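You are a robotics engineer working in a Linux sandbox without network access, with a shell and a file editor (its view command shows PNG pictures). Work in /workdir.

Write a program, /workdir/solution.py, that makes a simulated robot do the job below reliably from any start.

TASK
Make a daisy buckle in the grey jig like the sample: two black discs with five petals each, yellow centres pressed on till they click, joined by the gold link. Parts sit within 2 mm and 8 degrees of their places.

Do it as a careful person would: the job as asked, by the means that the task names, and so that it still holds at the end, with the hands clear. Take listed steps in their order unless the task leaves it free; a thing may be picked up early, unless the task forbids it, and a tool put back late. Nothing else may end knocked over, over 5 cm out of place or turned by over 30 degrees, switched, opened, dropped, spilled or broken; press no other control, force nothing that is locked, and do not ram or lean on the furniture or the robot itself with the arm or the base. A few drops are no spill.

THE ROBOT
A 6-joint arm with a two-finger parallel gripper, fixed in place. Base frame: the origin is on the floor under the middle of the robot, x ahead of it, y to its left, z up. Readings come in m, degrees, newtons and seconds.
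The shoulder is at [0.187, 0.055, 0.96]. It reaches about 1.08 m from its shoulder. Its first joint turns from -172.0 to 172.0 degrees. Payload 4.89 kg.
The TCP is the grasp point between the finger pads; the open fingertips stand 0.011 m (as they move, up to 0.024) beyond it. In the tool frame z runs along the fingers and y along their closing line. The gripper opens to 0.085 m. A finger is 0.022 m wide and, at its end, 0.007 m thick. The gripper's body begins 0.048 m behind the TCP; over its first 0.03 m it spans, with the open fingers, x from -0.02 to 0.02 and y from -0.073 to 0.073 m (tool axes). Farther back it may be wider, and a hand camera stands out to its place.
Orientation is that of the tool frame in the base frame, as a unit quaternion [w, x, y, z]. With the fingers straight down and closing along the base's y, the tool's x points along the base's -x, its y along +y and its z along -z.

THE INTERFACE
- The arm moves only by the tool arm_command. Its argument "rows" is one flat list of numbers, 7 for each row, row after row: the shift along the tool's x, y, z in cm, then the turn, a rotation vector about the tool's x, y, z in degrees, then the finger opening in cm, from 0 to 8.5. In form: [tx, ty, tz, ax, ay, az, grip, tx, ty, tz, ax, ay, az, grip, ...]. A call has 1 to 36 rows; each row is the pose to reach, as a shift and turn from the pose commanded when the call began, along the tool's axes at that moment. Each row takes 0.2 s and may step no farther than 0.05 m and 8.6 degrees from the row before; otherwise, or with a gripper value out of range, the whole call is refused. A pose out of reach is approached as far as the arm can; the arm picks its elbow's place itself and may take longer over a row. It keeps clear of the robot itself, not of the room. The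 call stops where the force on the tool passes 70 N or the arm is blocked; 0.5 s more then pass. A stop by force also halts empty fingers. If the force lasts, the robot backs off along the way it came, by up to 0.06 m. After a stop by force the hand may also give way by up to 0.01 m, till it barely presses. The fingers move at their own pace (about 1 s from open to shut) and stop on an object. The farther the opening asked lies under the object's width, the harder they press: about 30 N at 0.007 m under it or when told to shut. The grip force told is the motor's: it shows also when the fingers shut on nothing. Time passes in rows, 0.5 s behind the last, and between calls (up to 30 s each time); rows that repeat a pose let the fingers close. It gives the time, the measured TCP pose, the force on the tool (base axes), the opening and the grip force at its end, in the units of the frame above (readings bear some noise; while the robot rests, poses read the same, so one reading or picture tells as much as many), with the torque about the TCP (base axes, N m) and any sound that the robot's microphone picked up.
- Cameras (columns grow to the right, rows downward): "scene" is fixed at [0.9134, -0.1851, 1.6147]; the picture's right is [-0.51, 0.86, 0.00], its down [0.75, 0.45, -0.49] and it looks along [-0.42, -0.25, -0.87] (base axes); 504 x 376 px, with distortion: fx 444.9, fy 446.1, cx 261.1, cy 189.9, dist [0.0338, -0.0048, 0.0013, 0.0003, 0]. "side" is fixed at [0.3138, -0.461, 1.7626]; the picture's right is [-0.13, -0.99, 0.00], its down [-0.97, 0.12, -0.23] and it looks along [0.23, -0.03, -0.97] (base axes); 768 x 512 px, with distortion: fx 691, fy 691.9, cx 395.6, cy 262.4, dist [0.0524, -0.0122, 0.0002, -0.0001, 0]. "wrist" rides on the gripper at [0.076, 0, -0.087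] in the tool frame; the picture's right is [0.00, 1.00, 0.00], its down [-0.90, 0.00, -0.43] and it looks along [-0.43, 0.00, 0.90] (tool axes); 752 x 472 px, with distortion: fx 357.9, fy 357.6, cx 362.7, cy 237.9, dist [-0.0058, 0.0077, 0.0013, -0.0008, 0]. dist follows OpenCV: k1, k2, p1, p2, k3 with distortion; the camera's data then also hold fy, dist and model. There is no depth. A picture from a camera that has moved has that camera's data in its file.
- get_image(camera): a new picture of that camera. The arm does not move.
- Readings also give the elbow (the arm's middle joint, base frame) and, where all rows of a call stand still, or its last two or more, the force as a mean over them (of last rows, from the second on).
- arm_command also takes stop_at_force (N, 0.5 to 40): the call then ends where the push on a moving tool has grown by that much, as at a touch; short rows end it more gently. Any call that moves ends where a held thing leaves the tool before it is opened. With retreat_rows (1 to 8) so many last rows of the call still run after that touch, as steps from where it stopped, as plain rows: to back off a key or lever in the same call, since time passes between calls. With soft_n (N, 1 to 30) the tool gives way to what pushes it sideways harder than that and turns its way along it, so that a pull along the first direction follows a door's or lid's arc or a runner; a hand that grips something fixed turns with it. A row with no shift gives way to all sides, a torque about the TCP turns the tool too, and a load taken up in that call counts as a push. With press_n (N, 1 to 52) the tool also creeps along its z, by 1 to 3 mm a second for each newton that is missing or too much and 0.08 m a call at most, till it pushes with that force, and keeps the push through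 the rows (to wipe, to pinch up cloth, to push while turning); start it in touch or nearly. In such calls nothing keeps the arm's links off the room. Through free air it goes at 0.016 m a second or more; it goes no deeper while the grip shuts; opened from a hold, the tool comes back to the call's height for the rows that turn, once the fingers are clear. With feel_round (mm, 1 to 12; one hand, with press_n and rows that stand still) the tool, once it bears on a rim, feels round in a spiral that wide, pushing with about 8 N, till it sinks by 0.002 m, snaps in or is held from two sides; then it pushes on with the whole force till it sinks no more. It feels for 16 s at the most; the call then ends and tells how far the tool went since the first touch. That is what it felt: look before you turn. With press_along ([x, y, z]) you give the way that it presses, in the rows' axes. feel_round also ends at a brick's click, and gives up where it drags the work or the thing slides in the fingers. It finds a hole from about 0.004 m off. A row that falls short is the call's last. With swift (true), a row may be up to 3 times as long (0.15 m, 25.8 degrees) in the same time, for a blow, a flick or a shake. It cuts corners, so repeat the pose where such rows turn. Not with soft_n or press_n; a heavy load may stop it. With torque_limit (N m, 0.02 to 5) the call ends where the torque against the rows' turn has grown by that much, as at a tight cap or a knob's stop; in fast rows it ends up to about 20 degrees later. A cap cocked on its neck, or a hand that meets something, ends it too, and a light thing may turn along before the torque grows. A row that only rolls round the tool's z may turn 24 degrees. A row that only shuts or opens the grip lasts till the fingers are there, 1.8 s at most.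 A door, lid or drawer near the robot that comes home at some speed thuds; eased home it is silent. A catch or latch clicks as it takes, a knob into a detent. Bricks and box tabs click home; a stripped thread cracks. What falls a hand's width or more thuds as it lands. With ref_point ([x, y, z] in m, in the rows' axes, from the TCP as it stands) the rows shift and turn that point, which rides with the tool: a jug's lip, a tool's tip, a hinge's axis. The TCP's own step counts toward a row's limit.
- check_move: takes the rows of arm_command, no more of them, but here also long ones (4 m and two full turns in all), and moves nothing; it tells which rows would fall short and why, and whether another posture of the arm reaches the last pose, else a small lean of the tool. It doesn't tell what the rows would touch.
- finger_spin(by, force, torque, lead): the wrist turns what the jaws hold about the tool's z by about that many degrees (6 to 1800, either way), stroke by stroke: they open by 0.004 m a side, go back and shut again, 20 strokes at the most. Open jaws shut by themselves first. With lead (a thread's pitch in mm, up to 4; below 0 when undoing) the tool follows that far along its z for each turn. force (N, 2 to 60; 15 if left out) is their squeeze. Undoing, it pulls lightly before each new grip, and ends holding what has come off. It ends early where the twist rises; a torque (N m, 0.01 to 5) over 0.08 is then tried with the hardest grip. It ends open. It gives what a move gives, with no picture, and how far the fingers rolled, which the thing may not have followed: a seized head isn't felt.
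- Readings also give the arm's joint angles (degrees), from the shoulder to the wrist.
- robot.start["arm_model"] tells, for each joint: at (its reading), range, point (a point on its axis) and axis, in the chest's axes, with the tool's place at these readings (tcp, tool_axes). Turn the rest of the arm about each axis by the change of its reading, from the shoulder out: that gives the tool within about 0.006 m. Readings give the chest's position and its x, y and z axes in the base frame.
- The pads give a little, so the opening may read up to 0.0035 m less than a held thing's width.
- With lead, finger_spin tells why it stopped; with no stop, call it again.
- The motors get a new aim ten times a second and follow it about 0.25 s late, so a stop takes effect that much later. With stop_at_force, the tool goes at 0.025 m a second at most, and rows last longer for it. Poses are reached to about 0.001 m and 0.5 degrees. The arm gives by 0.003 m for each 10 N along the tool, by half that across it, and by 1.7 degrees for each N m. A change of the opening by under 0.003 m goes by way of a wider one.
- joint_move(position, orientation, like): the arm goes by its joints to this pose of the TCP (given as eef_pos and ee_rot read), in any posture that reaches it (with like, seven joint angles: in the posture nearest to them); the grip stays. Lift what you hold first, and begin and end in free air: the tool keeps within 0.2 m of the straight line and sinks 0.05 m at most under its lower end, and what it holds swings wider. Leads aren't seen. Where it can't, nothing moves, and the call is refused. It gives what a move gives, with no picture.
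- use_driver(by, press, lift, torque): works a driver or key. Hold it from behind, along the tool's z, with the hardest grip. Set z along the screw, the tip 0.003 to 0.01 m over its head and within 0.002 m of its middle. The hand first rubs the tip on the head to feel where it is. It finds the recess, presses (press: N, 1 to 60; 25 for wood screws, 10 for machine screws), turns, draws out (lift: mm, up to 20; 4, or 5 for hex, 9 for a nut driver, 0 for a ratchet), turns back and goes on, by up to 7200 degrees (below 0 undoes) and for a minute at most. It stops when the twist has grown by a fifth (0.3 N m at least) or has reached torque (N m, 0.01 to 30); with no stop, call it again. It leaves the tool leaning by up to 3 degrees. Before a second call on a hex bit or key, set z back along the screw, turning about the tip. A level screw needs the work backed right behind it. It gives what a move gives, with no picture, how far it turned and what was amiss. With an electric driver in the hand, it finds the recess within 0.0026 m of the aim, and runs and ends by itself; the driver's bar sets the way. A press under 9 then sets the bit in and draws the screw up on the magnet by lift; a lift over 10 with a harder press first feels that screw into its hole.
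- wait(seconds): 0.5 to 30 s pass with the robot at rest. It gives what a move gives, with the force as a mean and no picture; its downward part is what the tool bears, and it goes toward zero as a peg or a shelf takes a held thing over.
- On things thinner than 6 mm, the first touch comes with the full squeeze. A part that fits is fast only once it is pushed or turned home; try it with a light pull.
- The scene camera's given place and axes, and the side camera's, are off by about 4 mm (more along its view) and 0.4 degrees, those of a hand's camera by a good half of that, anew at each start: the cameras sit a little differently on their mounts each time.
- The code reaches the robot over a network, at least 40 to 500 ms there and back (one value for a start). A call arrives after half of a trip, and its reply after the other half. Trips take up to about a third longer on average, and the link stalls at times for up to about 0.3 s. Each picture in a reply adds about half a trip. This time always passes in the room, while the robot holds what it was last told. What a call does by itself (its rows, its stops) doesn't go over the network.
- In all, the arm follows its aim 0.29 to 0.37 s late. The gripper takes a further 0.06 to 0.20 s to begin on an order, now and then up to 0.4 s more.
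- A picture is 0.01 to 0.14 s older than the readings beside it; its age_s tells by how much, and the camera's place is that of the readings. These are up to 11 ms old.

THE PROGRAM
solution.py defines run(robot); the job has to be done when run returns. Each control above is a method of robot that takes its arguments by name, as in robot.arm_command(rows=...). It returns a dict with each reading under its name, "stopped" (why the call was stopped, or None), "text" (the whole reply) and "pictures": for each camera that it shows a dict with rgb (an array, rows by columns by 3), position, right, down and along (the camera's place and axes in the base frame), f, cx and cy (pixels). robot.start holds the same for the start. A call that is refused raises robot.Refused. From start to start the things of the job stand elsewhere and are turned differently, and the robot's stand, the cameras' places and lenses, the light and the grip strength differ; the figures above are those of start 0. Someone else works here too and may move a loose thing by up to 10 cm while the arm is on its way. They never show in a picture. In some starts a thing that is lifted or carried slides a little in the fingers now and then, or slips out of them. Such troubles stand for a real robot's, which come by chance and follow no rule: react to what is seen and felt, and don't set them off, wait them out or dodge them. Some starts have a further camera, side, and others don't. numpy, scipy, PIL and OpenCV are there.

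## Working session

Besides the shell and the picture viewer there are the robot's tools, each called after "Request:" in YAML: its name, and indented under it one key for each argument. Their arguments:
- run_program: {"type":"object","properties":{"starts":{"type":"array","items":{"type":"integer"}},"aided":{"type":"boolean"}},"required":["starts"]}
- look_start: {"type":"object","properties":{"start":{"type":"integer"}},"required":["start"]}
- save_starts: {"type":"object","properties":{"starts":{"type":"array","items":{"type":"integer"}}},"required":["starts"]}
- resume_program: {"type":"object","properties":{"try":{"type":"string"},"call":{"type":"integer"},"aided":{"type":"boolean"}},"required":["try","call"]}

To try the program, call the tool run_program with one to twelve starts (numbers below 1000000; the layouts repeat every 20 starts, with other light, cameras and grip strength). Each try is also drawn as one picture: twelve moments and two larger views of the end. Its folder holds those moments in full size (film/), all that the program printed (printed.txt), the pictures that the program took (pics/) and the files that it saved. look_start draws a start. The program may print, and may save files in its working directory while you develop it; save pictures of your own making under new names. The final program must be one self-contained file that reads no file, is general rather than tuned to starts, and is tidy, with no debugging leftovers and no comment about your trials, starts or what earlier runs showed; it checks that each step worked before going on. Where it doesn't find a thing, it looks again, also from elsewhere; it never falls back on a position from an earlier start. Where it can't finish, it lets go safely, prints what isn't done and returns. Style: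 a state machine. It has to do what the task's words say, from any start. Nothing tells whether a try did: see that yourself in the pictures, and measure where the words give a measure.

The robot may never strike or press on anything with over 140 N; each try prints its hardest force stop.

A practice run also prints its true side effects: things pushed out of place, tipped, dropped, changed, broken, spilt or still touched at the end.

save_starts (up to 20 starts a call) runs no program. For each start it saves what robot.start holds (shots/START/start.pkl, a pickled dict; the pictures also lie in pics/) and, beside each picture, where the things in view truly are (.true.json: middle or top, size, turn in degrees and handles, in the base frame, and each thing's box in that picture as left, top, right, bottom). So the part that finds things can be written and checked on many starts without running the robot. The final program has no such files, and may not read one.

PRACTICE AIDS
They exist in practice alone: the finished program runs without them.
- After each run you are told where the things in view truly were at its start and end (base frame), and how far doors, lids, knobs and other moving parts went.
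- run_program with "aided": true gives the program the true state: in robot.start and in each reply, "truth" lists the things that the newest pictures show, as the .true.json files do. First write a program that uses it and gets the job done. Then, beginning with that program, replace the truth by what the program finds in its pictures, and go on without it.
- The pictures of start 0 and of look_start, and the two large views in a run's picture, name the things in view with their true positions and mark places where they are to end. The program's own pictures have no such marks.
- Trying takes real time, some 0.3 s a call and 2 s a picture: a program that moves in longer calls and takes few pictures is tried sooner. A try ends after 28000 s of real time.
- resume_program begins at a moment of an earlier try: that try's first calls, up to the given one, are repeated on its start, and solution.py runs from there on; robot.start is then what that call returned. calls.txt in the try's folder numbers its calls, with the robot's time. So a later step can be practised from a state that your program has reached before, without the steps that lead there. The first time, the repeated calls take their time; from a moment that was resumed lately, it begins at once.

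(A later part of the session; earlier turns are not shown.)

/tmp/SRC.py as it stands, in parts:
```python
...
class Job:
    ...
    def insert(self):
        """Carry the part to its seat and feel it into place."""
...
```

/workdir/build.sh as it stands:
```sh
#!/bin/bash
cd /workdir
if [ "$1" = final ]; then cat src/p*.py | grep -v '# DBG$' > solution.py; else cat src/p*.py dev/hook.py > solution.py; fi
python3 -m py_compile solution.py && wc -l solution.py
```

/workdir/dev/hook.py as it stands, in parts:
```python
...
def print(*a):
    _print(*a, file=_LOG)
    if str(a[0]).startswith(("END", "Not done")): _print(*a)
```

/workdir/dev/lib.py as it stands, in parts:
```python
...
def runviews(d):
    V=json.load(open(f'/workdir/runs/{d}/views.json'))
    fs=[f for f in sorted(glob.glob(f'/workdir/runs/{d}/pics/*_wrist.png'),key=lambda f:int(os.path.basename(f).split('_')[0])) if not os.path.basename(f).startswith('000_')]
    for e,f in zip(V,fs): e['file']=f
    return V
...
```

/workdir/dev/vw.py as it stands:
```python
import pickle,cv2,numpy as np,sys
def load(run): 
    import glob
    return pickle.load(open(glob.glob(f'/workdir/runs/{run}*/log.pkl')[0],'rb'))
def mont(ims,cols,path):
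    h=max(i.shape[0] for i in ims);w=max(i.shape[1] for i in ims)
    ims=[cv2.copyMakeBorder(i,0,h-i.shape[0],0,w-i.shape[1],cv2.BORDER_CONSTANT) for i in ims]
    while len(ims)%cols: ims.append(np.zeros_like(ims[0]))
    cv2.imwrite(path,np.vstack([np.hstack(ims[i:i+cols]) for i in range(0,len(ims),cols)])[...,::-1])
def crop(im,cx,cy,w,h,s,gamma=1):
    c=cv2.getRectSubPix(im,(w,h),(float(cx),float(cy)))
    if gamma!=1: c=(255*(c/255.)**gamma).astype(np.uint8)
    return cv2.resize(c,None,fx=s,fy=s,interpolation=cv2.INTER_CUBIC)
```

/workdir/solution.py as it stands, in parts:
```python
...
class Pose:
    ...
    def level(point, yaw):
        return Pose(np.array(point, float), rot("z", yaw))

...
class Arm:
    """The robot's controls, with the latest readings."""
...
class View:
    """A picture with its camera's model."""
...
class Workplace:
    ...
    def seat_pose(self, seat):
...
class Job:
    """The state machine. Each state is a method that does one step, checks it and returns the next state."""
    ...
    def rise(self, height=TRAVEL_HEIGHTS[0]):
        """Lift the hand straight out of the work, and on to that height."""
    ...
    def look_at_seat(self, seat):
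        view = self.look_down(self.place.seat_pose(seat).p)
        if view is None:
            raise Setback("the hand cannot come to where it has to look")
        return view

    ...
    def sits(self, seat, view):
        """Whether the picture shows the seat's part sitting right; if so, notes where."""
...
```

```bash
cd /workdir && cat src/p2_view.py; sed -n '1,/^class Kinematics/p' src/p1_base.py; cat dev/lib.py
```

```text
# ---------------------------------------------------------------- pictures

class View:
    """A picture with its camera's model."""

    def __init__(self, picture, mount=None, opening=None):
        self.rgb = without_glare(np.array(picture["rgb"], np.float32))
        u, _, vt = np.linalg.svd(np.array([picture["right"], picture["down"], picture["along"]]).T)
        self.given = Pose(1000 * np.array(picture["position"]), u @ vt)
        self.focal = np.array([picture["f"], picture.get("fy", picture["f"])])
        self.middle = np.array([picture["cx"], picture["cy"]])
        self.dist = np.array(picture.get("dist", np.zeros(5)), float)
        self.correct(np.zeros(6) if mount is None else mount)
        self.clear = np.zeros(self.rgb.shape[:2], np.uint8)
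        self.clear[3:-3, 3:-3] = 1
        if opening is not None:
            self.hide_fingers(opening)

    def correct(self, mount):
        """Apply the camera's offset on its mount: a shift and a rotation vector."""
        self.camera = self.given @ Pose(np.array(mount[:3]), turn(mount[3:]))

    def hide_fingers(self, opening):
        down = np.cross(CAMERA_ALONG, [0, 1, 0])
        on_tool = Pose(CAMERA_AT, np.array([[0, 1, 0], down, CAMERA_ALONG]).T)
        tool = self.given @ on_tool.inverse()
        inner, tip = opening / 2, finger_reach(opening)
        pad = [(x, y, z) for x in (-11.3, 11.3) for y in (inner - 0.3, inner + 7.8) for z in (tip + 0.3, tip - 38)]
        link = [(x, y, z) for x in (-9, 9) for y, z in ((inner, tip - 9), (inner + 13, tip - 11),
                                                        (inner, tip - 40), (inner + 19, tip - 36))]
        knuckle = [(x, y, z) for x in (-18, 18) for y, z in ((inner - 1, tip - 34), (inner + 29, tip - 40),
                                                             (inner - 1, -60), (inner + 50, -60))]
        palm = [(x, y, z) for x in (-20, 20) for y in (0, 30) for z in (-48, -65)]
        for block in (pad, link, knuckle, palm):
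            for side in (-1, 1):
                cv2.fillConvexPoly(self.clear, self.outline(tool(np.array(block) * [1, side, 1])), 0)

    def painted(self, solids, colour):
        """A copy in which the solids, given by their corners, are painted over."""
        view = copy(self)
        view.rgb = self.rgb.copy()
        for corners in solids:
            cv2.fillConvexPoly(view.rgb, self.outline(corners), colour)
        return view

    def outline(self, corners):
        return cv2.convexHull(np.round(self.project(corners)).astype(np.int32))

    def project(self, points):
        q = (np.asarray(points, float) - self.camera.p) @ self.camera.R
        depth = np.maximum(q[..., 2], 1.0)
        x, y = np.clip(q[..., 0] / depth, -3, 3), np.clip(q[..., 1] / depth, -3, 3)
        k1, k2, p1, p2, k3 = self.dist
        r2 = x * x + y * y
        r2c = np.minimum(r2, 2.0)
        gain = 1 + r2c * (k1 + r2c * (k2 + r2c * k3))
        return self.middle + self.focal * np.stack([x * gain + 2 * p1 * x * y + p2 * (r2 + 2 * x * x),
                                                    y * gain + 2 * p2 * x * y + p1 * (r2 + 2 * y * y)], -1)

    def locate(self, pixel, z):
        """The point at that height which shows at the pixel."""
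        matrix = np.array([[self.focal[0], 0, self.middle[0]], [0, self.focal[1], self.middle[1]], [0, 0, 1]])
        x, y = cv2.undistortPoints(np.reshape(pixel, (1, 1, 2)).astype(float), matrix, self.dist)[0, 0]
        ray = self.camera.R @ [x, y, 1]
        return self.camera.p + ray * (z - self.camera.p[2]) / ray[2]

    def sample(self, pixels):
        """The colours at an array (rows, columns, 2) of pixel places."""
        colours = cv2.remap(self.rgb, pixels.astype(np.float32), None, cv2.INTER_CUBIC,
                            borderMode=cv2.BORDER_REPLICATE)
        return np.maximum(colours, 0) + 6

    def colours(self, points):
        return self.sample(self.project(points)[None])[0]

    def faces(self, point, normal):
        return unit(self.camera.p - point) @ normal > 0.45

    def sees(self, pixels):
        x, y = np.moveaxis(np.round(pixels).astype(int), -1, 0)
        return self.clear[np.clip(y, 0, self.clear.shape[0] - 1), np.clip(x, 0, self.clear.shape[1] - 1)] > 0


def without_glare(rgb):
    """Give gold its colour back where a reflection has bleached it."""
    green, blue = rgb[..., 1], rgb[..., 2]
    blue *= 1 - 0.5 * np.clip((green - 225) / 20, 0, 1) * np.clip((0.92 - blue / (green + 1)) / 0.05, 0, 1)
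    return rgb


def warmth(colours):
    """Log ratio of red to blue: grey lies about 0.5 under the wood's, yellow as much above it."""
    return np.log(colours[..., 0] / colours[..., 2])


# ---------------------------------------------------------------- edge models

class Drawing:
    """Level edges of a thing, as points with the direction in which the thing ends there."""

    def __init__(self, *curves):
        self.points = np.vstack([points for points, _ in curves])
        self.outward = np.vstack([outward for _, outward in curves])

    def edges(self, pose, view):
        pixels = view.project(pose(self.points))
        along = view.project(pose(self.points + 0.1 * np.cross(UP, self.outward))) - pixels
        return self.points, unit(along)[:, ::-1] * [-1, 1]


class Solid:
    """A convex thing, whose edges in a picture are its silhouette and the drawing on its top."""

    def __init__(self, corners, drawing=None):
        self.corners, self.drawing = np.array(corners, float), drawing

    def silhouette(self, pose, view, count):
        pixels = view.project(pose(self.corners)).astype(np.float32)
        ring = cv2.convexHull(pixels, returnPoints=False)[:, 0]
        ring = np.r_[ring, ring[0]]
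        sides = np.diff(pixels[ring], axis=0)
        ends = np.r_[0, np.cumsum(np.linalg.norm(sides, axis=1))]
        places = (np.arange(count) + 0.5) * ends[-1] / count
        points = np.stack([np.interp(places, ends, self.corners[ring, k]) for k in range(3)], 1)
        return points, unit(sides[np.searchsorted(ends, places) - 1])[:, ::-1] * [1, -1]

    def edges(self, pose, view, count=48):
        edges = [self.silhouette(pose, view, count)]
        if self.drawing and view.faces(pose.p, pose.R[:, 2]):
            edges.append(self.drawing.edges(pose, view))
        return [np.vstack(column) for column in zip(*edges)]

    def resting(self, point, R, floor):
        """The pose over the point in which the thing touches the floor."""
        return Pose(at_height(point, floor - (self.corners @ R[2]).min()), R)


def unit(vectors):
    return vectors / np.maximum(np.linalg.norm(vectors, axis=-1, keepdims=True), 1e-9)


def arc(middle, radius, z, start=0.0, end=360.0, count=24):
    outward = np.array([heading(a) for a in start + (np.arange(count) + 0.5) * (end - start) / count])
    return at_height(middle, z) + radius * outward, outward


def lines(corners, z, pitch, closed=True):
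    """Edges along a polygon whose corners run counter-clockwise."""
    corners = np.array([at_height(corner, z) for corner in corners])
    points, outward = [], []
    for a, b in zip(corners if closed else corners[:-1], np.roll(corners, -1, 0)):
        count = max(1, int(np.linalg.norm(b - a) / pitch))
        points += [a + (b - a) * (k + 0.5) / count for k in range(count)]
        outward += [unit(np.cross(b - a, UP))] * count
    return np.array(points), np.array(outward)


def rectangle(half_x, half_y):
    return [(half_x, half_y), (-half_x, half_y), (-half_x, -half_y), (half_x, -half_y)]


def find_edges(view, pixels, normals, reach, channels):
    """For each expected edge: how many pixels along its normal the edge lies, and its contrast."""
    steps = np.arange(-reach - 1.5, reach + 1.6, 0.5)
    across = pixels[:, None] + steps[:, None] * normals[:, None]
    along = normals[:, None, ::-1] * [1, -1]
    profile = sum(view.sample(across + k * along) for k in (-1, 0, 1))
    slope = np.linalg.norm((profile[:, 4:] - profile[:, :-4]) * channels / profile.mean(1, keepdims=True), axis=2)
    steps = steps[3:-3]
    before, peak, after = slope[:, :-2], slope[:, 1:-1], slope[:, 2:]
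    merit = np.where((peak >= before) & (peak >= after), peak, 0) / (1 + (steps / reach) ** 2)
    best = np.arange(len(pixels)), merit.argmax(1)
    before, peak, after = before[best], peak[best], after[best]
    offsets = steps[best[1]] + 0.25 * np.clip((after - before) / (2 * peak - before - after + 1e-6), -1, 1)
    return offsets, peak * (merit[best] > 0)


@dataclass
class Fit:
    pose: Pose
    score: float     # the share of the visible edges that the pictures bear out
    seen: float      # the share of the edges that was visible
    mount: np.ndarray = None


LEVEL = (20, 20, 0, 0, 0, 20)


def fit(model, pose, views, freedom=LEVEL, reaches=(4, 2, 1.5), channels=(1, 1, 1), mount=None):
    """Bring the model's edges onto those in the pictures.

    freedom tells how far the pose may shift along and turn about the base's axes,
    and channels how much red, green and blue count for an edge.
    With mount, the camera's offset on its mount is fitted too."""
    spread = np.array(freedom, float) if mount is None else np.r_[freedom, 3, 3, 3, 0.4, 0.4, 0.4]
    free = np.flatnonzero(spread)
    start = pose

    def apply(values):
        change = np.zeros(12)
        change[free] = values
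        if mount is not None:
            for view in views:
                view.correct(mount + change[6:])
        return Pose(start.p + change[:3], turn(change[3:6]) @ start.R), change[6:]

    def observe(reach):
        found = []
        for view in views:
            points, normals = model.edges(pose, view)
            pixels = view.project(pose(points))
            offsets, contrast = find_edges(view, pixels, normals, reach, channels)
            visible = view.sees(pixels + 2 * normals) & view.sees(pixels - 2 * normals)
            found.append((view, points, normals, ((pixels * normals).sum(1) + offsets), visible,
                          visible * np.minimum(contrast / 0.15, 1)))
        return found

    def misfit(values):
        trial, _ = apply(values)
        return np.concatenate([(view.project(trial(points)) * normals).sum(1) - place
                               for view, points, normals, place, _, _ in found])

    values = np.zeros(len(free))
    for reach in reaches:
        found = observe(reach)
        trust = np.concatenate([entry[5] for entry in found])
        error = misfit(values)
        jacobian = np.array([(misfit(values + 0.01 * e) - error) / 0.01 for e in np.eye(len(free))]).T
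        step = np.zeros(len(free))
        for scale in np.geomspace(reach, 0.4, 6):
            weighted = jacobian.T * trust / (1 + ((error + jacobian @ step) / scale) ** 2)
            step = -np.linalg.solve(weighted @ jacobian + np.diag(spread[free] ** -2.0),
                                    weighted @ error + values / spread[free] ** 2)
        values = values + step
        pose, change = apply(values)
    found = observe(2)
    trust, visible = (np.concatenate([entry[k] for entry in found]) for k in (5, 4))
    error = misfit(values)
    swell = np.clip(np.median(error[visible]), -0.5, 0.5) if visible.any() else 0
    score = (trust / (1 + ((error - swell) / 0.7) ** 2)).sum() / max(visible.sum(), 1)
    return Fit(pose, float(score), float(visible.mean()), None if mount is None else mount + change)
"""Assemble the daisy buckle in the grey jig.

Lengths are millimetres and angles are degrees, in the robot's base frame.
The state machine is the class Job at the end of the file.
"""
from copy import copy
from dataclasses import dataclass, replace
from itertools import product

import cv2
import numpy as np
from scipy.spatial.transform import Rotation

# ---------------------------------------------------------------- geometry

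TABLE = 750.0
UP = np.array([0.0, 0.0, 1.0])


def rot(axis, angle):
    return turn(np.eye(3)["xyz".index(axis)] * angle)


def turn(vector):
    """Rotation matrix of a rotation vector."""
    return cv2.Rodrigues(np.radians(np.asarray(vector, float)))[0]


def turn_between(a, b):
    """The rotation vector, in a's axes, that takes orientation a to orientation b."""
    return Rotation.from_matrix(a.T @ b).as_rotvec(degrees=True)


def heading(angle):
    return np.array([np.cos(np.radians(angle)), np.sin(np.radians(angle)), 0.0])


def bearing(vector):
    return float(np.degrees(np.arctan2(vector[1], vector[0])))


def wrap(angle):
    return (angle + 180.0) % 360.0 - 180.0


def at_height(point, z):
    return np.array([point[0], point[1], z])


def spacing(a, b):
    """Horizontal distance."""
    return float(np.hypot(a[0] - b[0], a[1] - b[1]))


@dataclass
class Pose:
    p: np.ndarray
    R: np.ndarray

    @staticmethod
    def level(point, yaw):
        return Pose(np.array(point, float), rot("z", yaw))

    def __call__(self, points):
        return np.asarray(points, float) @ self.R.T + self.p

    def __matmul__(self, other):
        return Pose(self(other.p), self.R @ other.R)

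    def inverse(self):
        return Pose(-self.R.T @ self.p, self.R.T)

    def shifted(self, shift):
        return Pose(self.p + shift, self.R)

    def swung(self, R, pivot, step):
        """The poses on the way to the orientation R, turning about a point of its own frame."""
        vector = turn_between(self.R, R)
        count = max(1, int(np.ceil(np.linalg.norm(vector) / step)))
        turns = [turn(vector * k / count) for k in range(1, count + 1)]
        return [self @ Pose(pivot - part @ pivot, part) for part in turns]

    @property
    def yaw(self):
        return bearing(self.R[:, 0])


def hand_down(yaw, lean=0.0):
    """Tool orientation with the fingers down and the camera facing along yaw.

    A positive lean tips the wrist ahead along yaw and swings the camera up over the fingers."""
    return rot("z", yaw) @ np.diag([-1.0, 1.0, -1.0]) @ rot("y", lean)


# ---------------------------------------------------------------- the arm

CAMERA_AT = np.array([75.65, 0.0, -87.0])
CAMERA_ALONG = np.array([-0.43, 0.0, 0.9029])
PAD = 11.0           # half a finger's width


def finger_reach(opening):
    """How far the fingertips stand beyond the TCP."""
    return float(np.interp(opening, [0, 20, 30, 45, 58, 70, 85],
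                           [24.0, 24.0, 23.6, 21.7, 19.6, 16.1, 10.9]))


def fingertips(opening):
    """Points on the ends of the fingers, in the tool's frame."""
    return np.array([(x, side * (opening / 2 + y), finger_reach(opening))
                     for x in np.linspace(-PAD, PAD, 5) for y in (0, 3.5, 7) for side in (-1, 1)])


def hand_points(opening):
    """Points on the outside of the fingers, the gripper and the camera, in the tool's frame."""
    inner, tip = opening / 2, finger_reach(opening)
    levels = [(PAD, inner + 13, tip - 11), (PAD, inner + 19, tip - 34), (19, inner + 29, tip - 40),
              (19, min(inner + 43, 73), -36), (20, min(inner + 52, 73), -48), (20, 68, -75)]
    fingers = [(a * x, b * y, z) for x, y, z in levels for a in (-1, 1) for b in (-1, -0.7, 0.7, 1)]
    body = [48 * heading(angle) + z * UP for angle in range(0, 360, 45) for z in (-78, -130, -180)]
    camera = [CAMERA_AT + (x, y, z) for x, z in ((-20, 0), (20, 12), (25, -20)) for y in (-35, 0, 35)]
    return np.vstack([fingertips(opening), fingers, body, camera])


class Kinematics:
import sys,glob,json,pickle,os,time
import cv2,numpy as np
from vw import mont,crop
SRC=''.join(open(f).read() for f in sorted(glob.glob('/workdir/src/p*.py')))
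exec(compile(SRC,'SRC','exec'))
open('/tmp/SRC.py','w').write(SRC)
def dataset(pat='01[56]_start*'):
    return sorted(glob.glob('/workdir/runs/'+pat),key=lambda d:int(d.split('start')[-1]))
def entries(d):
    L=json.load(open(d+'/log.json'))
    for n,e in enumerate(L): e['file']=f'{d}/d{n:03d}.png'; e['n']=n
    return L
def view(e,mount=None):
    return View(dict(e['pic'],rgb=cv2.imread(e['file'])[...,::-1].copy()),mount,e['width'])
def label(im,s,col=(255,0,0),at=(3,12),sc=0.4):
    im=np.ascontiguousarray(im); cv2.putText(im,str(s),at,0,sc,col,1); return im
def u8(im): return np.clip(im,0,255).astype(np.uint8)
def overlay(v,model,pose,s=3,size=None,gamma=0.8):
    P,n=model.edges(pose,v); uv=v.project(pose(P)); c=np.round((uv.min(0)+uv.max(0))/2)
    w,h=size if size else (np.ptp(uv,axis=0)+20).astype(int)
    im=crop(u8(v.rgb),*c,int(w),int(h),s,gamma)
    for q,m,ok in zip((uv-c+[w/2,h/2])*s-0.5,n,v.sees(uv)): cv2.line(im,tuple(np.round(q).astype(int)),tuple(np.round(q+2*m).astype(int)),(255,0,0) if ok else (0,0,255),1)
    return im
def bias(L): return np.mean([1000*np.array(e['pic']['position'])-np.array(e['p'])-np.array(e['R'])@CAMERA_AT for e in L[:10]],0)
def mkview(e,mount,b):
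    return View(dict(e['pic'],position=np.array(e['pic']['position'])-b/1000,rgb=cv2.imread(e['file'])[...,::-1].copy()),mount,e['width'])
NAMES={'white petal':PETAL,'black buckle disc':DISC,'gold link':LINK,'yellow daisy centre':CENTRE}
np.set_printoptions(precision=2,suppress=True,linewidth=170)
def setup(d):
    m,b,jp,jy,tp,ty=pickle.load(open('/workdir/dev/mounts.pkl','rb'))[d]
    J,T=Pose.level(jp,jy),Pose.level(tp,ty)
    def ground(p):
        for P,h,t in ((J,JIG_HALF,11),(T,TILE_HALF,6)):
            if np.all(abs(P.inverse()(p)[:2])<h): return 750+t
        return 750
    return entries(d),m,b,J,T,ground
def truths(L):
    T={}
    for e in L[:10]:
        for t in e['truth']:
            if t['name'] in NAMES: T[t['name'],tuple(t['centre'])]=t
    return list(T.values())
def tpos(t):
    return 1000*np.array(t['centre'])-(5.5*heading(t['yaw'])+3*UP if 'disc' in t['name'] else 0)
def runviews(d):
    V=json.load(open(f'/workdir/runs/{d}/views.json'))
    fs=[f for f in sorted(glob.glob(f'/workdir/runs/{d}/pics/*_wrist.png'),key=lambda f:int(os.path.basename(f).split('_')[0])) if not os.path.basename(f).startswith('000_')]
    for e,f in zip(V,fs): e['file']=f
    return V
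def rview(e,mount=None):
    return View(dict(e['pic'],rgb=cv2.imread(e['file'])[...,::-1].copy()),np.array(e['mount'] if mount is None else mount),e['width'])
def runplace(d):
    import re
    t=open((glob.glob(f'/workdir/runs/{d}/log.txt')+[f'/workdir/runs/{d}/printed.txt'])[0]).read()
    f=lambda w:[float(x) for x in re.findall(r'-?\d+\.?\d*',re.findall(r'\] '+w+r' (\[.*)',t)[-1])]
    j,ti=f('jig'),f('tile')
    W=Workplace(Pose.level(j[:3],j[3])); W.slabs.append((Pose.level(ti[:3],ti[3]),TILE_HALF,TILE_TOP))
    return W,np.array(j[5:11])
KN={k.name:k for k in KINDS}
def rpart(q): return Part(KN[q['kind']],Pose(np.array(q['p']),np.array(q['R'])))
```

```bash
cd /workdir && python3 - <<'E'
s=open('dev/hook.py').read()
open('dev/hook.py','w').write(s.split('# ---- practice only: does the link')[0].rstrip()+'\n')
E
cat > dev/resume.py <<'E'


# ---- practice only: take up a partly built buckle
_measure_jig = Job.measure_jig


def find_jig(self):
    self.rise(165)
    views = [View(self.arm.picture("scene"))]
    self.rough_jig = Pose.level((735, -560, 750), 90)
    return self.measure_jig


def measure_jig(self):
    _measure_jig(self)
    place = self.place
    for disc in place.discs:
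        view = self.look_at_seat(disc)
        disc.found = place.seat_pose(disc)
        disc.filled = self.sits(disc, view)
        for seat in place.seats:
            if disc.filled and seat.on == [disc]:
                seat.filled = self.sits(seat, view)
                seat.found = seat.found or place.seat_pose(seat)
    return self.survey


def picture(self, camera="wrist"):
    reply = self.robot.get_image(camera=camera)
    loose = [t for t in reply.get("truth", []) if "petal" in t["name"] and "tile" not in t["name"] and t["centre"][2] < 0.767]
    text = str([(np.round(t["centre"], 4).tolist(), t.get("yaw"), t.get("size")) for t in loose])
    if loose and text != getattr(self, "_t", ""):
        print("   truth", text); self._t = text
    return reply["pictures"][camera]


Job.measure_jig, Job.find_jig, Arm.picture = measure_jig, find_jig, picture
E
./build.sh; cat dev/resume.py >> solution.py; echo "MOST_SETBACKS = 2" >> solution.py; python3 -m py_compile solution.py; sed -n 665,676p runs/026_start229/calls.txt
```

```text
1737 solution.py
665 1254.7 s joint_move
666 1255.2 s get_image
667 1257.9 s arm_command
668 1260.9 s joint_move
669 1261.3 s get_image
670 1264.9 s joint_move
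671 1266.3 s joint_move
672 1266.7 s get_image
673 1269.3 s arm_command
674 1270.8 s arm_command
675 1272.3 s joint_move
676 1273.9 s arm_command
```

Request:
resume_program:
  try: "026_start229"
  call: 668
  aided: true

```text
start 229: the program ran to its end; ended at 1656 s after 239 calls; force stops 0; side effects: none; picture: runs/027_start229/film.png
truly, at the start (base frame, m): black buckle disc middle [0.625, -0.725, 0.757], turned 125.0 degrees; white petal middle [0.672, -0.235, 0.759], turned 33.0 degrees; white petal middle [0.594, -0.435, 0.755], turned 136.0 degrees; white petal middle [0.566, -0.392, 0.755], turned -110.0 degrees; white petal middle [0.602, -0.563, 0.755], turned 64.0 degrees; white petal middle [0.689, -0.268, 0.761], turned 7.0 degrees; black buckle disc middle [0.733, -0.717, 0.757], turned -58.0 degrees; white petal middle [0.689, -0.316, 0.761], turned 2.0 degrees; white petal middle [0.718, -0.353, 0.761], turned -159.0 degrees; white petal middle [0.663, -0.477, 0.755], turned 0.0 degrees; white petal middle [0.797, -0.298, 0.755], turned -153.0 degrees; white petal middle [0.741, -0.316, 0.761], turned 4.0 degrees; gold link middle [0.648, -0.571, 0.754], turned 144.0 degrees; yellow daisy centre middle [0.803, -0.362, 0.756], turned 46.0 degrees; yellow daisy centre middle [0.827, -0.546, 0.756], turned 112.0 degrees; petal tile middle [0.69, -0.34, 0.753], turned -88.0 degrees
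truly, at the end (base frame, m): black buckle disc middle [0.735, -0.597, 0.765], turned 90.0 degrees; white petal middle [0.719, -0.512, 0.769], turned 162.0 degrees; white petal middle [0.724, -0.589, 0.769], turned 127.0 degrees; white petal middle [0.724, -0.531, 0.769], turned -125.0 degrees; white petal middle [0.744, -0.531, 0.769], turned -54.0 degrees; white petal middle [0.734, -0.62, 0.769], turned -90.0 degrees; black buckle disc middle [0.735, -0.523, 0.765], turned -90.0 degrees; white petal middle [0.745, -0.589, 0.769], turned 54.0 degrees; white petal middle [0.735, -0.5, 0.769], turned 90.0 degrees; white petal middle [0.751, -0.512, 0.769], turned 18.0 degrees; white petal middle [0.75, -0.608, 0.769], turned -17.0 degrees; white petal middle [0.718, -0.608, 0.769], turned -159.0 degrees; gold link middle [0.735, -0.56, 0.767], turned 91.0 degrees; yellow daisy centre middle [0.735, -0.603, 0.773], turned 31.0 degrees; yellow daisy centre middle [0.735, -0.517, 0.773], turned 10.0 degrees; dial middle [0.855, -0.745, 0.798], turned to 0.0 degrees (shut 0.0, open 355.0)
truly, parts that move: dial turns from 0 (shut) to 355 (open) degrees: 0 at the start, 0 to 0 on the way, 0 at the end
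END setbacks 0 transfers 7 pictures 51
```

```bash
cd /workdir && cp sol_025.py solution.py && cut -c1-330 runs/027_start229/log.txt | head -60; ls runs/027_start229/pics | head -4
```

```text
[0] STATE find_jig
   truth [([0.672, -0.235, 0.759], 92.0, [0.018, 0.012, 0.01]), ([0.689, -0.268, 0.761], 7.0, [0.018, 0.012, 0.01])]
[0] STATE measure_jig
[12] jig [ 734.82 -559.66  750.  ] 89.92 0.84 [-0.96 -0.62  1.16  0.12 -0.06  0.06] 12
[0] tile [ 689.84 -340.04  750.  ] 91.47399739765757 0.7736615533788833
[12] loose [('p', 0.89, 11, 29), ('p', 0.89, -9, 28), ('p', 0.88, -16, -50), ('p', 0.88, -10, -30), ('p', 0.87, 17, 49), ('p', 0.87, 1, 61), ('p', 0.86, 11, -29), ('c', 0.84, 92, 14), ('c', 0.84, 69, 197), ('p', 0.79, 16, -50), ('p', 0.73, -46, 292), ('p', 0.7, -63, 325), ('c', 0.61, -82, -15)]
  seats d:0.87/0.3/1 p:0.97/0.7/2 p:0.96/0.7/1 p!!:0.73/0.7/3 p:0.97/0.4/2 p:0.97/0.7/3 c!!:0.26/0.8/0 d:0.94/0.3/1 p!!:0.65/0.4/2 p:0.97/0.4/2 p:0.97/0.3/1 p:0.92/0.3/2 p:0.95/0.5/0 c!!:0.30/1.0/0
[14] STATE survey
[0] tile [ 690.11 -339.2   750.  ] 91.53093566084176 0.8252066988303927
[20] loose [('c', 0.84, 69, 198), ('c', 0.83, 92, 14), ('p', 0.74, -64, 325), ('p', 0.71, -46, 293), ('c', 0.61, -82, -15)]
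  seats d:0.88/0.3/1 p:0.97/0.7/2 p:0.97/0.7/2 p:0.97/0.4/2 p:0.97/0.8/3 d:0.93/0.3/1 p:0.98/0.4/2 p:0.97/0.3/1 p:0.94/0.3/2 p:0.96/0.5/1
[23] inspect True petal upright 0.72 [-62.56 324.38   5.  ] yaw 91 mark 1.0
[23] plan down lean -12 cost 1.60 w 11.68 21.68 yaw 91.46 to [ 662.74 -164.65  777.26] 91.46
[24] pre seen 1.00 d 0.88 shows True petal upright 0.49 [-62.75 325.24   5.  ] yaw 92 mark -1.0
[24] grip 12.10 want 11.68 err [ 0.22 -0.13 -0.16] [0.  0.1 0.7]
[24] STATE set_down
[24] down 1 [ 0.44 -0.01 -0.4 ] 12.10
   truth [([0.663, -0.171, 0.755], 88.0, [0.018, 0.012, 0.01]), ([0.689, -0.268, 0.761], 7.0, [0.018, 0.012, 0.01])]
[25] inspect True petal upright 0.96 [-71.87 388.7    5.  ] yaw 88 mark 1.0
[25] plan seat lean 0 cost 0.00 w 11.68 21.68 yaw 87.93 to [ 711.86 -508.5   791.7 ] 161.04
[26] pre seen 1.00 d 0.29 shows True petal upright 0.70 [-72.08 388.9    5.  ] yaw 89 mark 1.0
[26] grip 12.30 want 11.68 err [-0.82 -0.23  0.4 ] [0.4 0.1 0.2]
   truth [([0.689, -0.268, 0.761], 7.0, [0.018, 0.012, 0.01])]
[27] hand seen 0.58 d [-1.94 -0.48 -0.  ] yaw 5.2 w 12.3 petal upright 0.92 [-17.34  49.5   33.62] yaw 166 mark 0.5
[27] feel petal [0. 0. 0.] from [1.08 0.54 4.82] to [0.83 0.66 2.22] 1
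[27] feel petal [0.8 0.  0. ] from [ 1.25 -0.25  4.42] to [1.34 0.1  2.72] 1
[27] feel petal [-0.8  0.   0. ] from [-0.27  0.18  3.72] to [-0.4   0.56  0.02] None
  seats d:0.91/0.4/1 p:0.97/0.2/1 p:0.97/0.5/1 p:0.97/0.2/1 p:0.97/0.3/2 p:0.97/0.8/1
[28] stray petal upright 0.51 [-12.91   6.98  16.  ] yaw 120 mark -1.0
[29] inspect False petal end 0.71 [-1.67  8.1  29.89] yaw -92 mark 0.0
[30] inspect True petal upright 0.95 [-45.86 291.95  11.  ] yaw 7 mark 1.0
[30] plan seat lean -7 cost 0.70 w 11.68 21.68 yaw 7.37 to [ 734.82 -623.73  792.86] -89.57
[31] pre seen 1.00 d 0.31 shows False petal upright 0.65 [-45.57 291.84  11.  ] yaw 5 mark 1.0
[31] grip 12.10 want 11.68 err [0.91 0.53 0.34] [0.5 0.6 0.8]
[32] hand seen 0.54 d [-0.53  0.36  0.06] yaw 0.7 w 12.1 petal upright 0.95 [ -0.01 -59.97  33.01] yaw -89 mark 1.0
[32] feel petal [0. 0. 0.] from [-0.15 -0.19  4.21] to [ 0.21 -0.85 -0.28] None
  seats d:0.86/0.6/0 p:0.97/0.7/1 p:0.98/0.5/2 p:0.96/0.4/1 p:0.93/0.5/2 p:0.95/0.4/1
[34] inspect True centre upright 0.99 [ 68.51 197.27   6.  ] yaw 166 mark 0.0
[34] plan seat lean 0 cost 0.99 w 12.75 22.75 yaw 15.59 to [ 734.34 -602.28  797.2 ] 0.16
[34] travel at 130
[35] pre seen 1.00 d 0.58 shows True centre upright 0.74 [ 68.59 197.84   6.  ] yaw 164 mark 0.0
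[35] grip 12.90 want 12.75 err [ 0.07  0.49 -0.1 ] [ 0.5 -0.4  0.3]
[35] travel at 130
[36] hand seen 0.54 d [-0.05 -0.23 -0.  ] yaw 0.0 w 12.9 centre upright 0.84 [ -0.26 -42.63  37.5 ] yaw 149 mark 0.0
[36] feel centre [0. 0. 0.] from [0.51 0.15 6.5 ] to [0.37 0.19 1.5 ] None
  seats d:0.79/0.3/0 p:0.96/0.7/1 p:0.95/0.6/2 p:0.96/0.4/1 p:0.95/0.7/1 p:0.93/0.4/1 c:0.93/0.4/0
[38] inspect True centre upright 0.99 [91.72 14.35  6.  ] yaw -118 mark 0.0
[38] plan down lean -12 cost 2.79 w 12.80 22.80 yaw 16.65 to [ 659.1  -139.21  777.26] -73.35
[38] travel at 130
[39] pre seen 1.00 d 0.67 shows True centre upright 0.92 [92.34 14.6   6.  ] yaw -124 mark 0.0
[39] grip 12.90 want 12.80 err [ 0.41  1.23 -0.06] [ 0.4 -1.   0.7]
[39] STATE set_down
[39] travel at 130
[39] down 1 [-0.17  0.13  0.1 ] 12.90
[40] inspect True centre upright 0.85 [-71.94 408.5    6.  ] yaw -76 mark 0.0
[40] plan seat lean 0 cost 0.00 w 12.75 22.75 yaw 13.68 to [ 734.84 -517.03  797.2 ] -0.74
[41] pre seen 1.00 d 0.28 shows True centre upright 0.87 [-71.69 408.37   6.  ] yaw -77 mark 0.0
[41] grip 12.10 want 12.75 err [-0.18 -0.34  0.  ] [-0.4 -0.1  0.6]
[42] hand seen 0.46 d [-0.95  0.21 -0.  ] yaw 0.0 w 12.1 centre upright 0.86 [ 0.49 43.39 37.2 ] yaw -89 mark 0.0
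[42] feel centre [0. 0. 0.] from [ 0.74 -0.34  6.6 ] to [ 0.64 -0.24  1.6 ] None
729_scene.json
729_scene.png
732_wrist.json
732_wrist.png
```

View /workdir/runs/027_start229/crops.png

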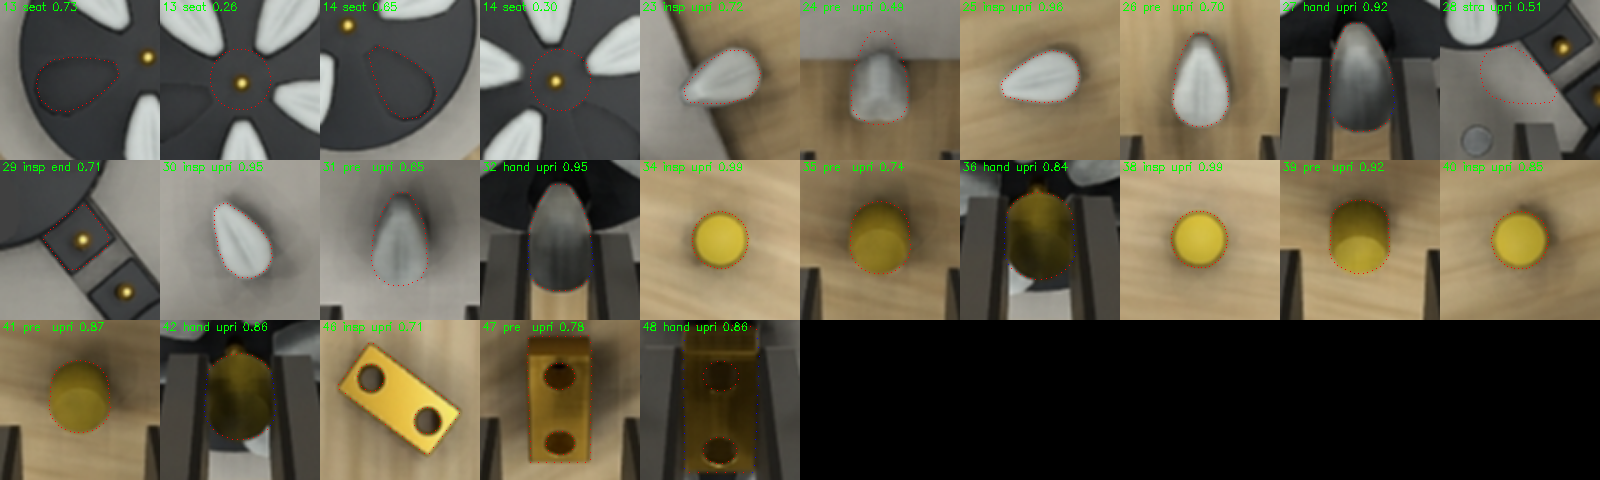

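```bash
cd /workdir && cat > solution.py <<'E'
import numpy as np
from scipy.spatial.transform import Rotation
def run(robot):
    s = robot.start
    w, x, y, z = s["ee_rot"]
    R = Rotation.from_quat([x, y, z, w]).as_matrix()
    print(s["text"][:700])
    print("tips", np.round(1000 * np.array(s["eef_pos"]) + 24 * R[:, 2], 1), "yaw", np.degrees(np.arctan2(-R[1, 0], -R[0, 0])), "lean", np.degrees(np.arcsin(R[2, 0])))
    r = robot.get_image(camera="wrist")
    print([(t["name"], t["centre"], t.get("yaw")) for t in r["truth"] if "petal" in t["name"]])
    robot.get_image(camera="scene")
E
```

```text
(no output)
```

Request:
resume_program:
  try: "026_start229"
  call: 673
  aided: true

```text
start 229: the program ran to its end; ended at 1254 s after 2 calls; force stops 0; side effects: buckle petal is still touched; picture: runs/028_start229/film.png
truly, at the start (base frame, m): black buckle disc middle [0.625, -0.725, 0.757], turned 125.0 degrees; white petal middle [0.672, -0.235, 0.759], turned 33.0 degrees; white petal middle [0.594, -0.435, 0.755], turned 136.0 degrees; white petal middle [0.566, -0.392, 0.755], turned -110.0 degrees; white petal middle [0.602, -0.563, 0.755], turned 64.0 degrees; white petal middle [0.689, -0.268, 0.761], turned 7.0 degrees; black buckle disc middle [0.733, -0.717, 0.757], turned -58.0 degrees; white petal middle [0.689, -0.316, 0.761], turned 2.0 degrees; white petal middle [0.718, -0.353, 0.761], turned -159.0 degrees; white petal middle [0.663, -0.477, 0.755], turned 0.0 degrees; white petal middle [0.797, -0.298, 0.755], turned -153.0 degrees; white petal middle [0.741, -0.316, 0.761], turned 4.0 degrees; gold link middle [0.648, -0.571, 0.754], turned 144.0 degrees; yellow daisy centre middle [0.803, -0.362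, 0.756], turned 46.0 degrees; yellow daisy centre middle [0.827, -0.546, 0.756], turned 112.0 degrees; petal tile middle [0.69, -0.34, 0.753], turned -88.0 degrees
truly, at the end (base frame, m): black buckle disc middle [0.735, -0.597, 0.765], turned 90.0 degrees; white petal middle [0.672, -0.235, 0.759], turned 92.0 degrees; white petal middle [0.725, -0.589, 0.77], turned 127.0 degrees; white petal middle [0.725, -0.531, 0.769], turned -124.0 degrees; white petal middle [0.745, -0.53, 0.769], turned -53.0 degrees; white petal middle [0.689, -0.268, 0.761], turned 7.0 degrees; black buckle disc middle [0.735, -0.522, 0.765], turned -90.0 degrees; white petal middle [0.745, -0.589, 0.769], turned 54.0 degrees; white petal middle [0.735, -0.499, 0.769], turned 91.0 degrees; white petal middle [0.751, -0.511, 0.769], turned 18.0 degrees; white petal middle [0.75, -0.608, 0.769], turned -16.0 degrees; white petal middle [0.718, -0.608, 0.769], turned -159.0 degrees; gold link middle [0.648, -0.571, 0.754], turned 144.0 degrees; yellow daisy centre middle [0.803, -0.362, 0.756], turned 46.0 degrees; yellow daisy centre middle [0.827, -0.546, 0.756], turned 112.0 degrees; petal tile middle [0.69, -0.34, 0.753], turned -89.0 degrees
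time: 1252.2
eef_pos: [0.6804, -0.2651, 0.7903]
ee_rot: [-0.035, 0.811, 0.582, 0.049]
force: [0.6, 0.4, 1.3]
ft_torque: [-0.05, -0.06, -0.01]
gripper_width: 0.0222
gripper_force: 0.1
joint angles: [-37.0, 39.0, 0.0, 91.8, 128.6, 83.5, 71.5]
elbow: [0.275, -0.1567, 1.2901]
joints allow a turn about the tool's z of: [100.0, -240.0]
chest position: [0.0001, 0.0001, 0.9601]
chest axes: [[1.0, 0.0, 0.0], [0.0, 1.0, 0.0], [0.0, 0.0, 1.0]]
stopped in row 6: the force on the tool changed by as much as was asked; the commanded pose now lies on the row's line, as far along as the tool got
tips [ 681.3 -262.4  766.5] yaw -108.67016813775571 lean 6.904191556523159
[('white petal', [0.672, -0.235, 0.759], 92.0), ('white petal', [0.725, -0.589, 0.77], 127.0), ('white petal', [0.725, -0.531, 0.769], -124.0), ('white petal', [0.745, -0.53, 0.769], -53.0), ('white petal', [0.689, -0.268, 0.761], 7.0), ('white petal', [0.745, -0.589, 0.769], 54.0), ('white petal', [0.735, -0.499, 0.769], 91.0), ('white petal', [0.751, -0.511, 0.769], 18.0), ('white petal', [0.75, -0.608, 0.769], -16.0), ('white petal', [0.718, -0.608, 0.769], -159.0), ('petal tile', [0.69, -0.34, 0.753], -89.0)]
```

Request:
resume_program:
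  try: "026_start229"
  call: 308
  aided: true

```text
start 229: the program ran to its end; ended at 577 s after 2 calls; force stops 0; side effects: buckle petal is still touched; picture: runs/029_start229/film.png
truly, at the start (base frame, m): black buckle disc middle [0.625, -0.725, 0.757], turned 125.0 degrees; white petal middle [0.672, -0.235, 0.759], turned 33.0 degrees; white petal middle [0.594, -0.435, 0.755], turned 136.0 degrees; white petal middle [0.566, -0.392, 0.755], turned -110.0 degrees; white petal middle [0.602, -0.563, 0.755], turned 64.0 degrees; white petal middle [0.689, -0.268, 0.761], turned 7.0 degrees; black buckle disc middle [0.733, -0.717, 0.757], turned -58.0 degrees; white petal middle [0.689, -0.316, 0.761], turned 2.0 degrees; white petal middle [0.718, -0.353, 0.761], turned -159.0 degrees; white petal middle [0.663, -0.477, 0.755], turned 0.0 degrees; white petal middle [0.797, -0.298, 0.755], turned -153.0 degrees; white petal middle [0.741, -0.316, 0.761], turned 4.0 degrees; gold link middle [0.648, -0.571, 0.754], turned 144.0 degrees; yellow daisy centre middle [0.803, -0.362, 0.756], turned 46.0 degrees; yellow daisy centre middle [0.827, -0.546, 0.756], turned 112.0 degrees; petal tile middle [0.69, -0.34, 0.753], turned -88.0 degrees
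truly, at the end (base frame, m): black buckle disc middle [0.735, -0.597, 0.765], turned 90.0 degrees; white petal middle [0.672, -0.236, 0.759], turned 92.0 degrees; white petal middle [0.594, -0.435, 0.755], turned 136.0 degrees; white petal middle [0.566, -0.392, 0.755], turned -110.0 degrees; white petal middle [0.602, -0.563, 0.755], turned 64.0 degrees; white petal middle [0.689, -0.268, 0.761], turned 7.0 degrees; black buckle disc middle [0.735, -0.522, 0.765], turned -90.0 degrees; white petal middle [0.745, -0.588, 0.769], turned 54.0 degrees; white petal middle [0.735, -0.499, 0.769], turned 91.0 degrees; white petal middle [0.751, -0.511, 0.769], turned 18.0 degrees; white petal middle [0.75, -0.607, 0.769], turned -16.0 degrees; white petal middle [0.718, -0.608, 0.769], turned -159.0 degrees; gold link middle [0.648, -0.571, 0.754], turned 144.0 degrees; yellow daisy centre middle [0.803, -0.362, 0.756], turned 46.0 degrees; yellow daisy centre middle [0.827, -0.546, 0.756], turned 112.0 degrees; petal tile middle [0.69, -0.34, 0.753], turned -89.0 degrees
truly, parts that move: dial turns from 0 (shut) to 355 (open) degrees: 0 at the start, 0 to 0 on the way, 0 at the end
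time: 575.8
eef_pos: [0.6805, -0.2628, 0.7899]
ee_rot: [0.001, 0.815, 0.58, 0.002]
force: [0.5, 0.7, 0.9]
ft_torque: [-0.05, -0.07, -0.01]
gripper_width: 0.0226
gripper_force: 0.1
joint angles: [-34.5, 38.8, 0.0, 92.8, 131.7, 89.9, 74.6]
elbow: [0.28, -0.1467, 1.2911]
joints allow a turn about the tool's z of: [100.0, -250.0]
chest position: [0.0001, 0.0001, 0.9601]
chest axes: [[1.0, 0.0, 0.0], [0.0, 1.0, 0.0], [0.0, 0.0, 1.0]]
stopped in row 6: the force on the tool changed by as much as was asked; the commanded pose now lies on the row's line, as far along as the tool got
tips [ 680.6 -262.8  765.9] yaw -109.12415973982355 lean 0.12024547065584622
[('white petal', [0.672, -0.236, 0.759], 92.0), ('white petal', [0.594, -0.435, 0.755], 136.0), ('white petal', [0.566, -0.392, 0.755], -110.0), ('white petal', [0.602, -0.563, 0.755], 64.0), ('white petal', [0.689, -0.268, 0.761], 7.0), ('white petal', [0.745, -0.588, 0.769], 54.0), ('white petal', [0.735, -0.499, 0.769], 91.0), ('white petal', [0.751, -0.511, 0.769], 18.0), ('white petal', [0.75, -0.607, 0.769], -16.0), ('white petal', [0.718, -0.608, 0.769], -159.0), ('petal tile', [0.69, -0.34, 0.753], -89.0)]
```

```bash
cd /workdir && cp sol_025.py solution.py; ls runs/028*/pics runs/029*/pics
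```

```text
runs/028_start229/pics:
734_wrist.json
734_wrist.png
735_scene.json
735_scene.png

runs/029_start229/pics:
353_wrist.json
353_wrist.png
354_scene.json
354_scene.png
```

```bash
cd /workdir && python3 - <<'E'
import cv2,numpy as np,json,glob,sys
sys.path.insert(0,'dev')
exec(open('dev/lib.py').read())
V=runviews('027_start229')
a=cv2.imread('runs/028_start229/pics/734_wrist.png')
b=cv2.imread(V[29]['file']); c=cv2.imread(V[22]['file'])
cv2.imwrite('v/a.png',np.vstack([np.hstack([a,b]),np.hstack([c,cv2.imread(V[17]['file'])])]))
print(V[29]['file'])
E
```

```text
/workdir/runs/027_start229/pics/840_wrist.png
```

View /workdir/v/a.png

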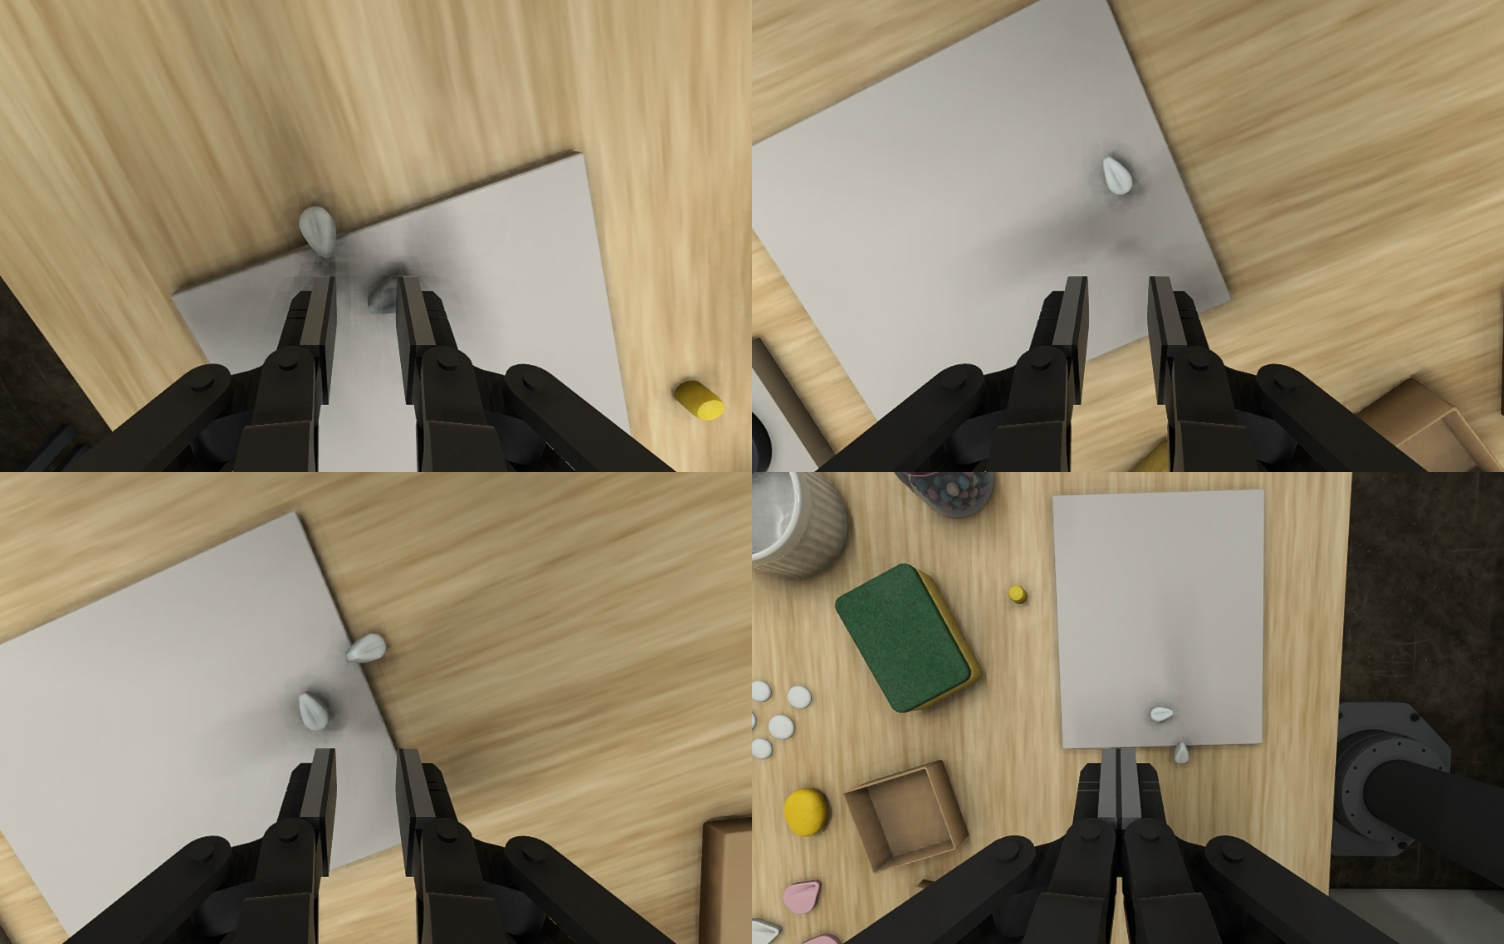

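```bash
cd /workdir && python3 - <<'E'
import cv2,numpy as np
def cell(f,i):
    im=cv2.imread(f); x,y=(i%4)*320+225,(i//4)*200+130
    return cv2.resize(im[y:y+45,x:x+50],None,fx=6,fy=6,interpolation=cv2.INTER_CUBIC)
ims=[cell('runs/026_start229/film.png',i) for i in (0,5,9,10)]
s=cv2.imread('runs/027_start229/pics/729_scene.png'); s=cv2.resize(s,(268,200),interpolation=cv2.INTER_AREA)
ims.append(cv2.resize(s[130:175,199:249],None,fx=6,fy=6,interpolation=cv2.INTER_CUBIC))
for im,t in zip(ims,('try 0s','try 504s','try 1462s','try 1904s','replay 1250s')): cv2.putText(im,t,(4,16),0,.55,(0,0,255),1)
cv2.imwrite('v/b.png',np.hstack(ims))
E
```

```text
(no output)
```

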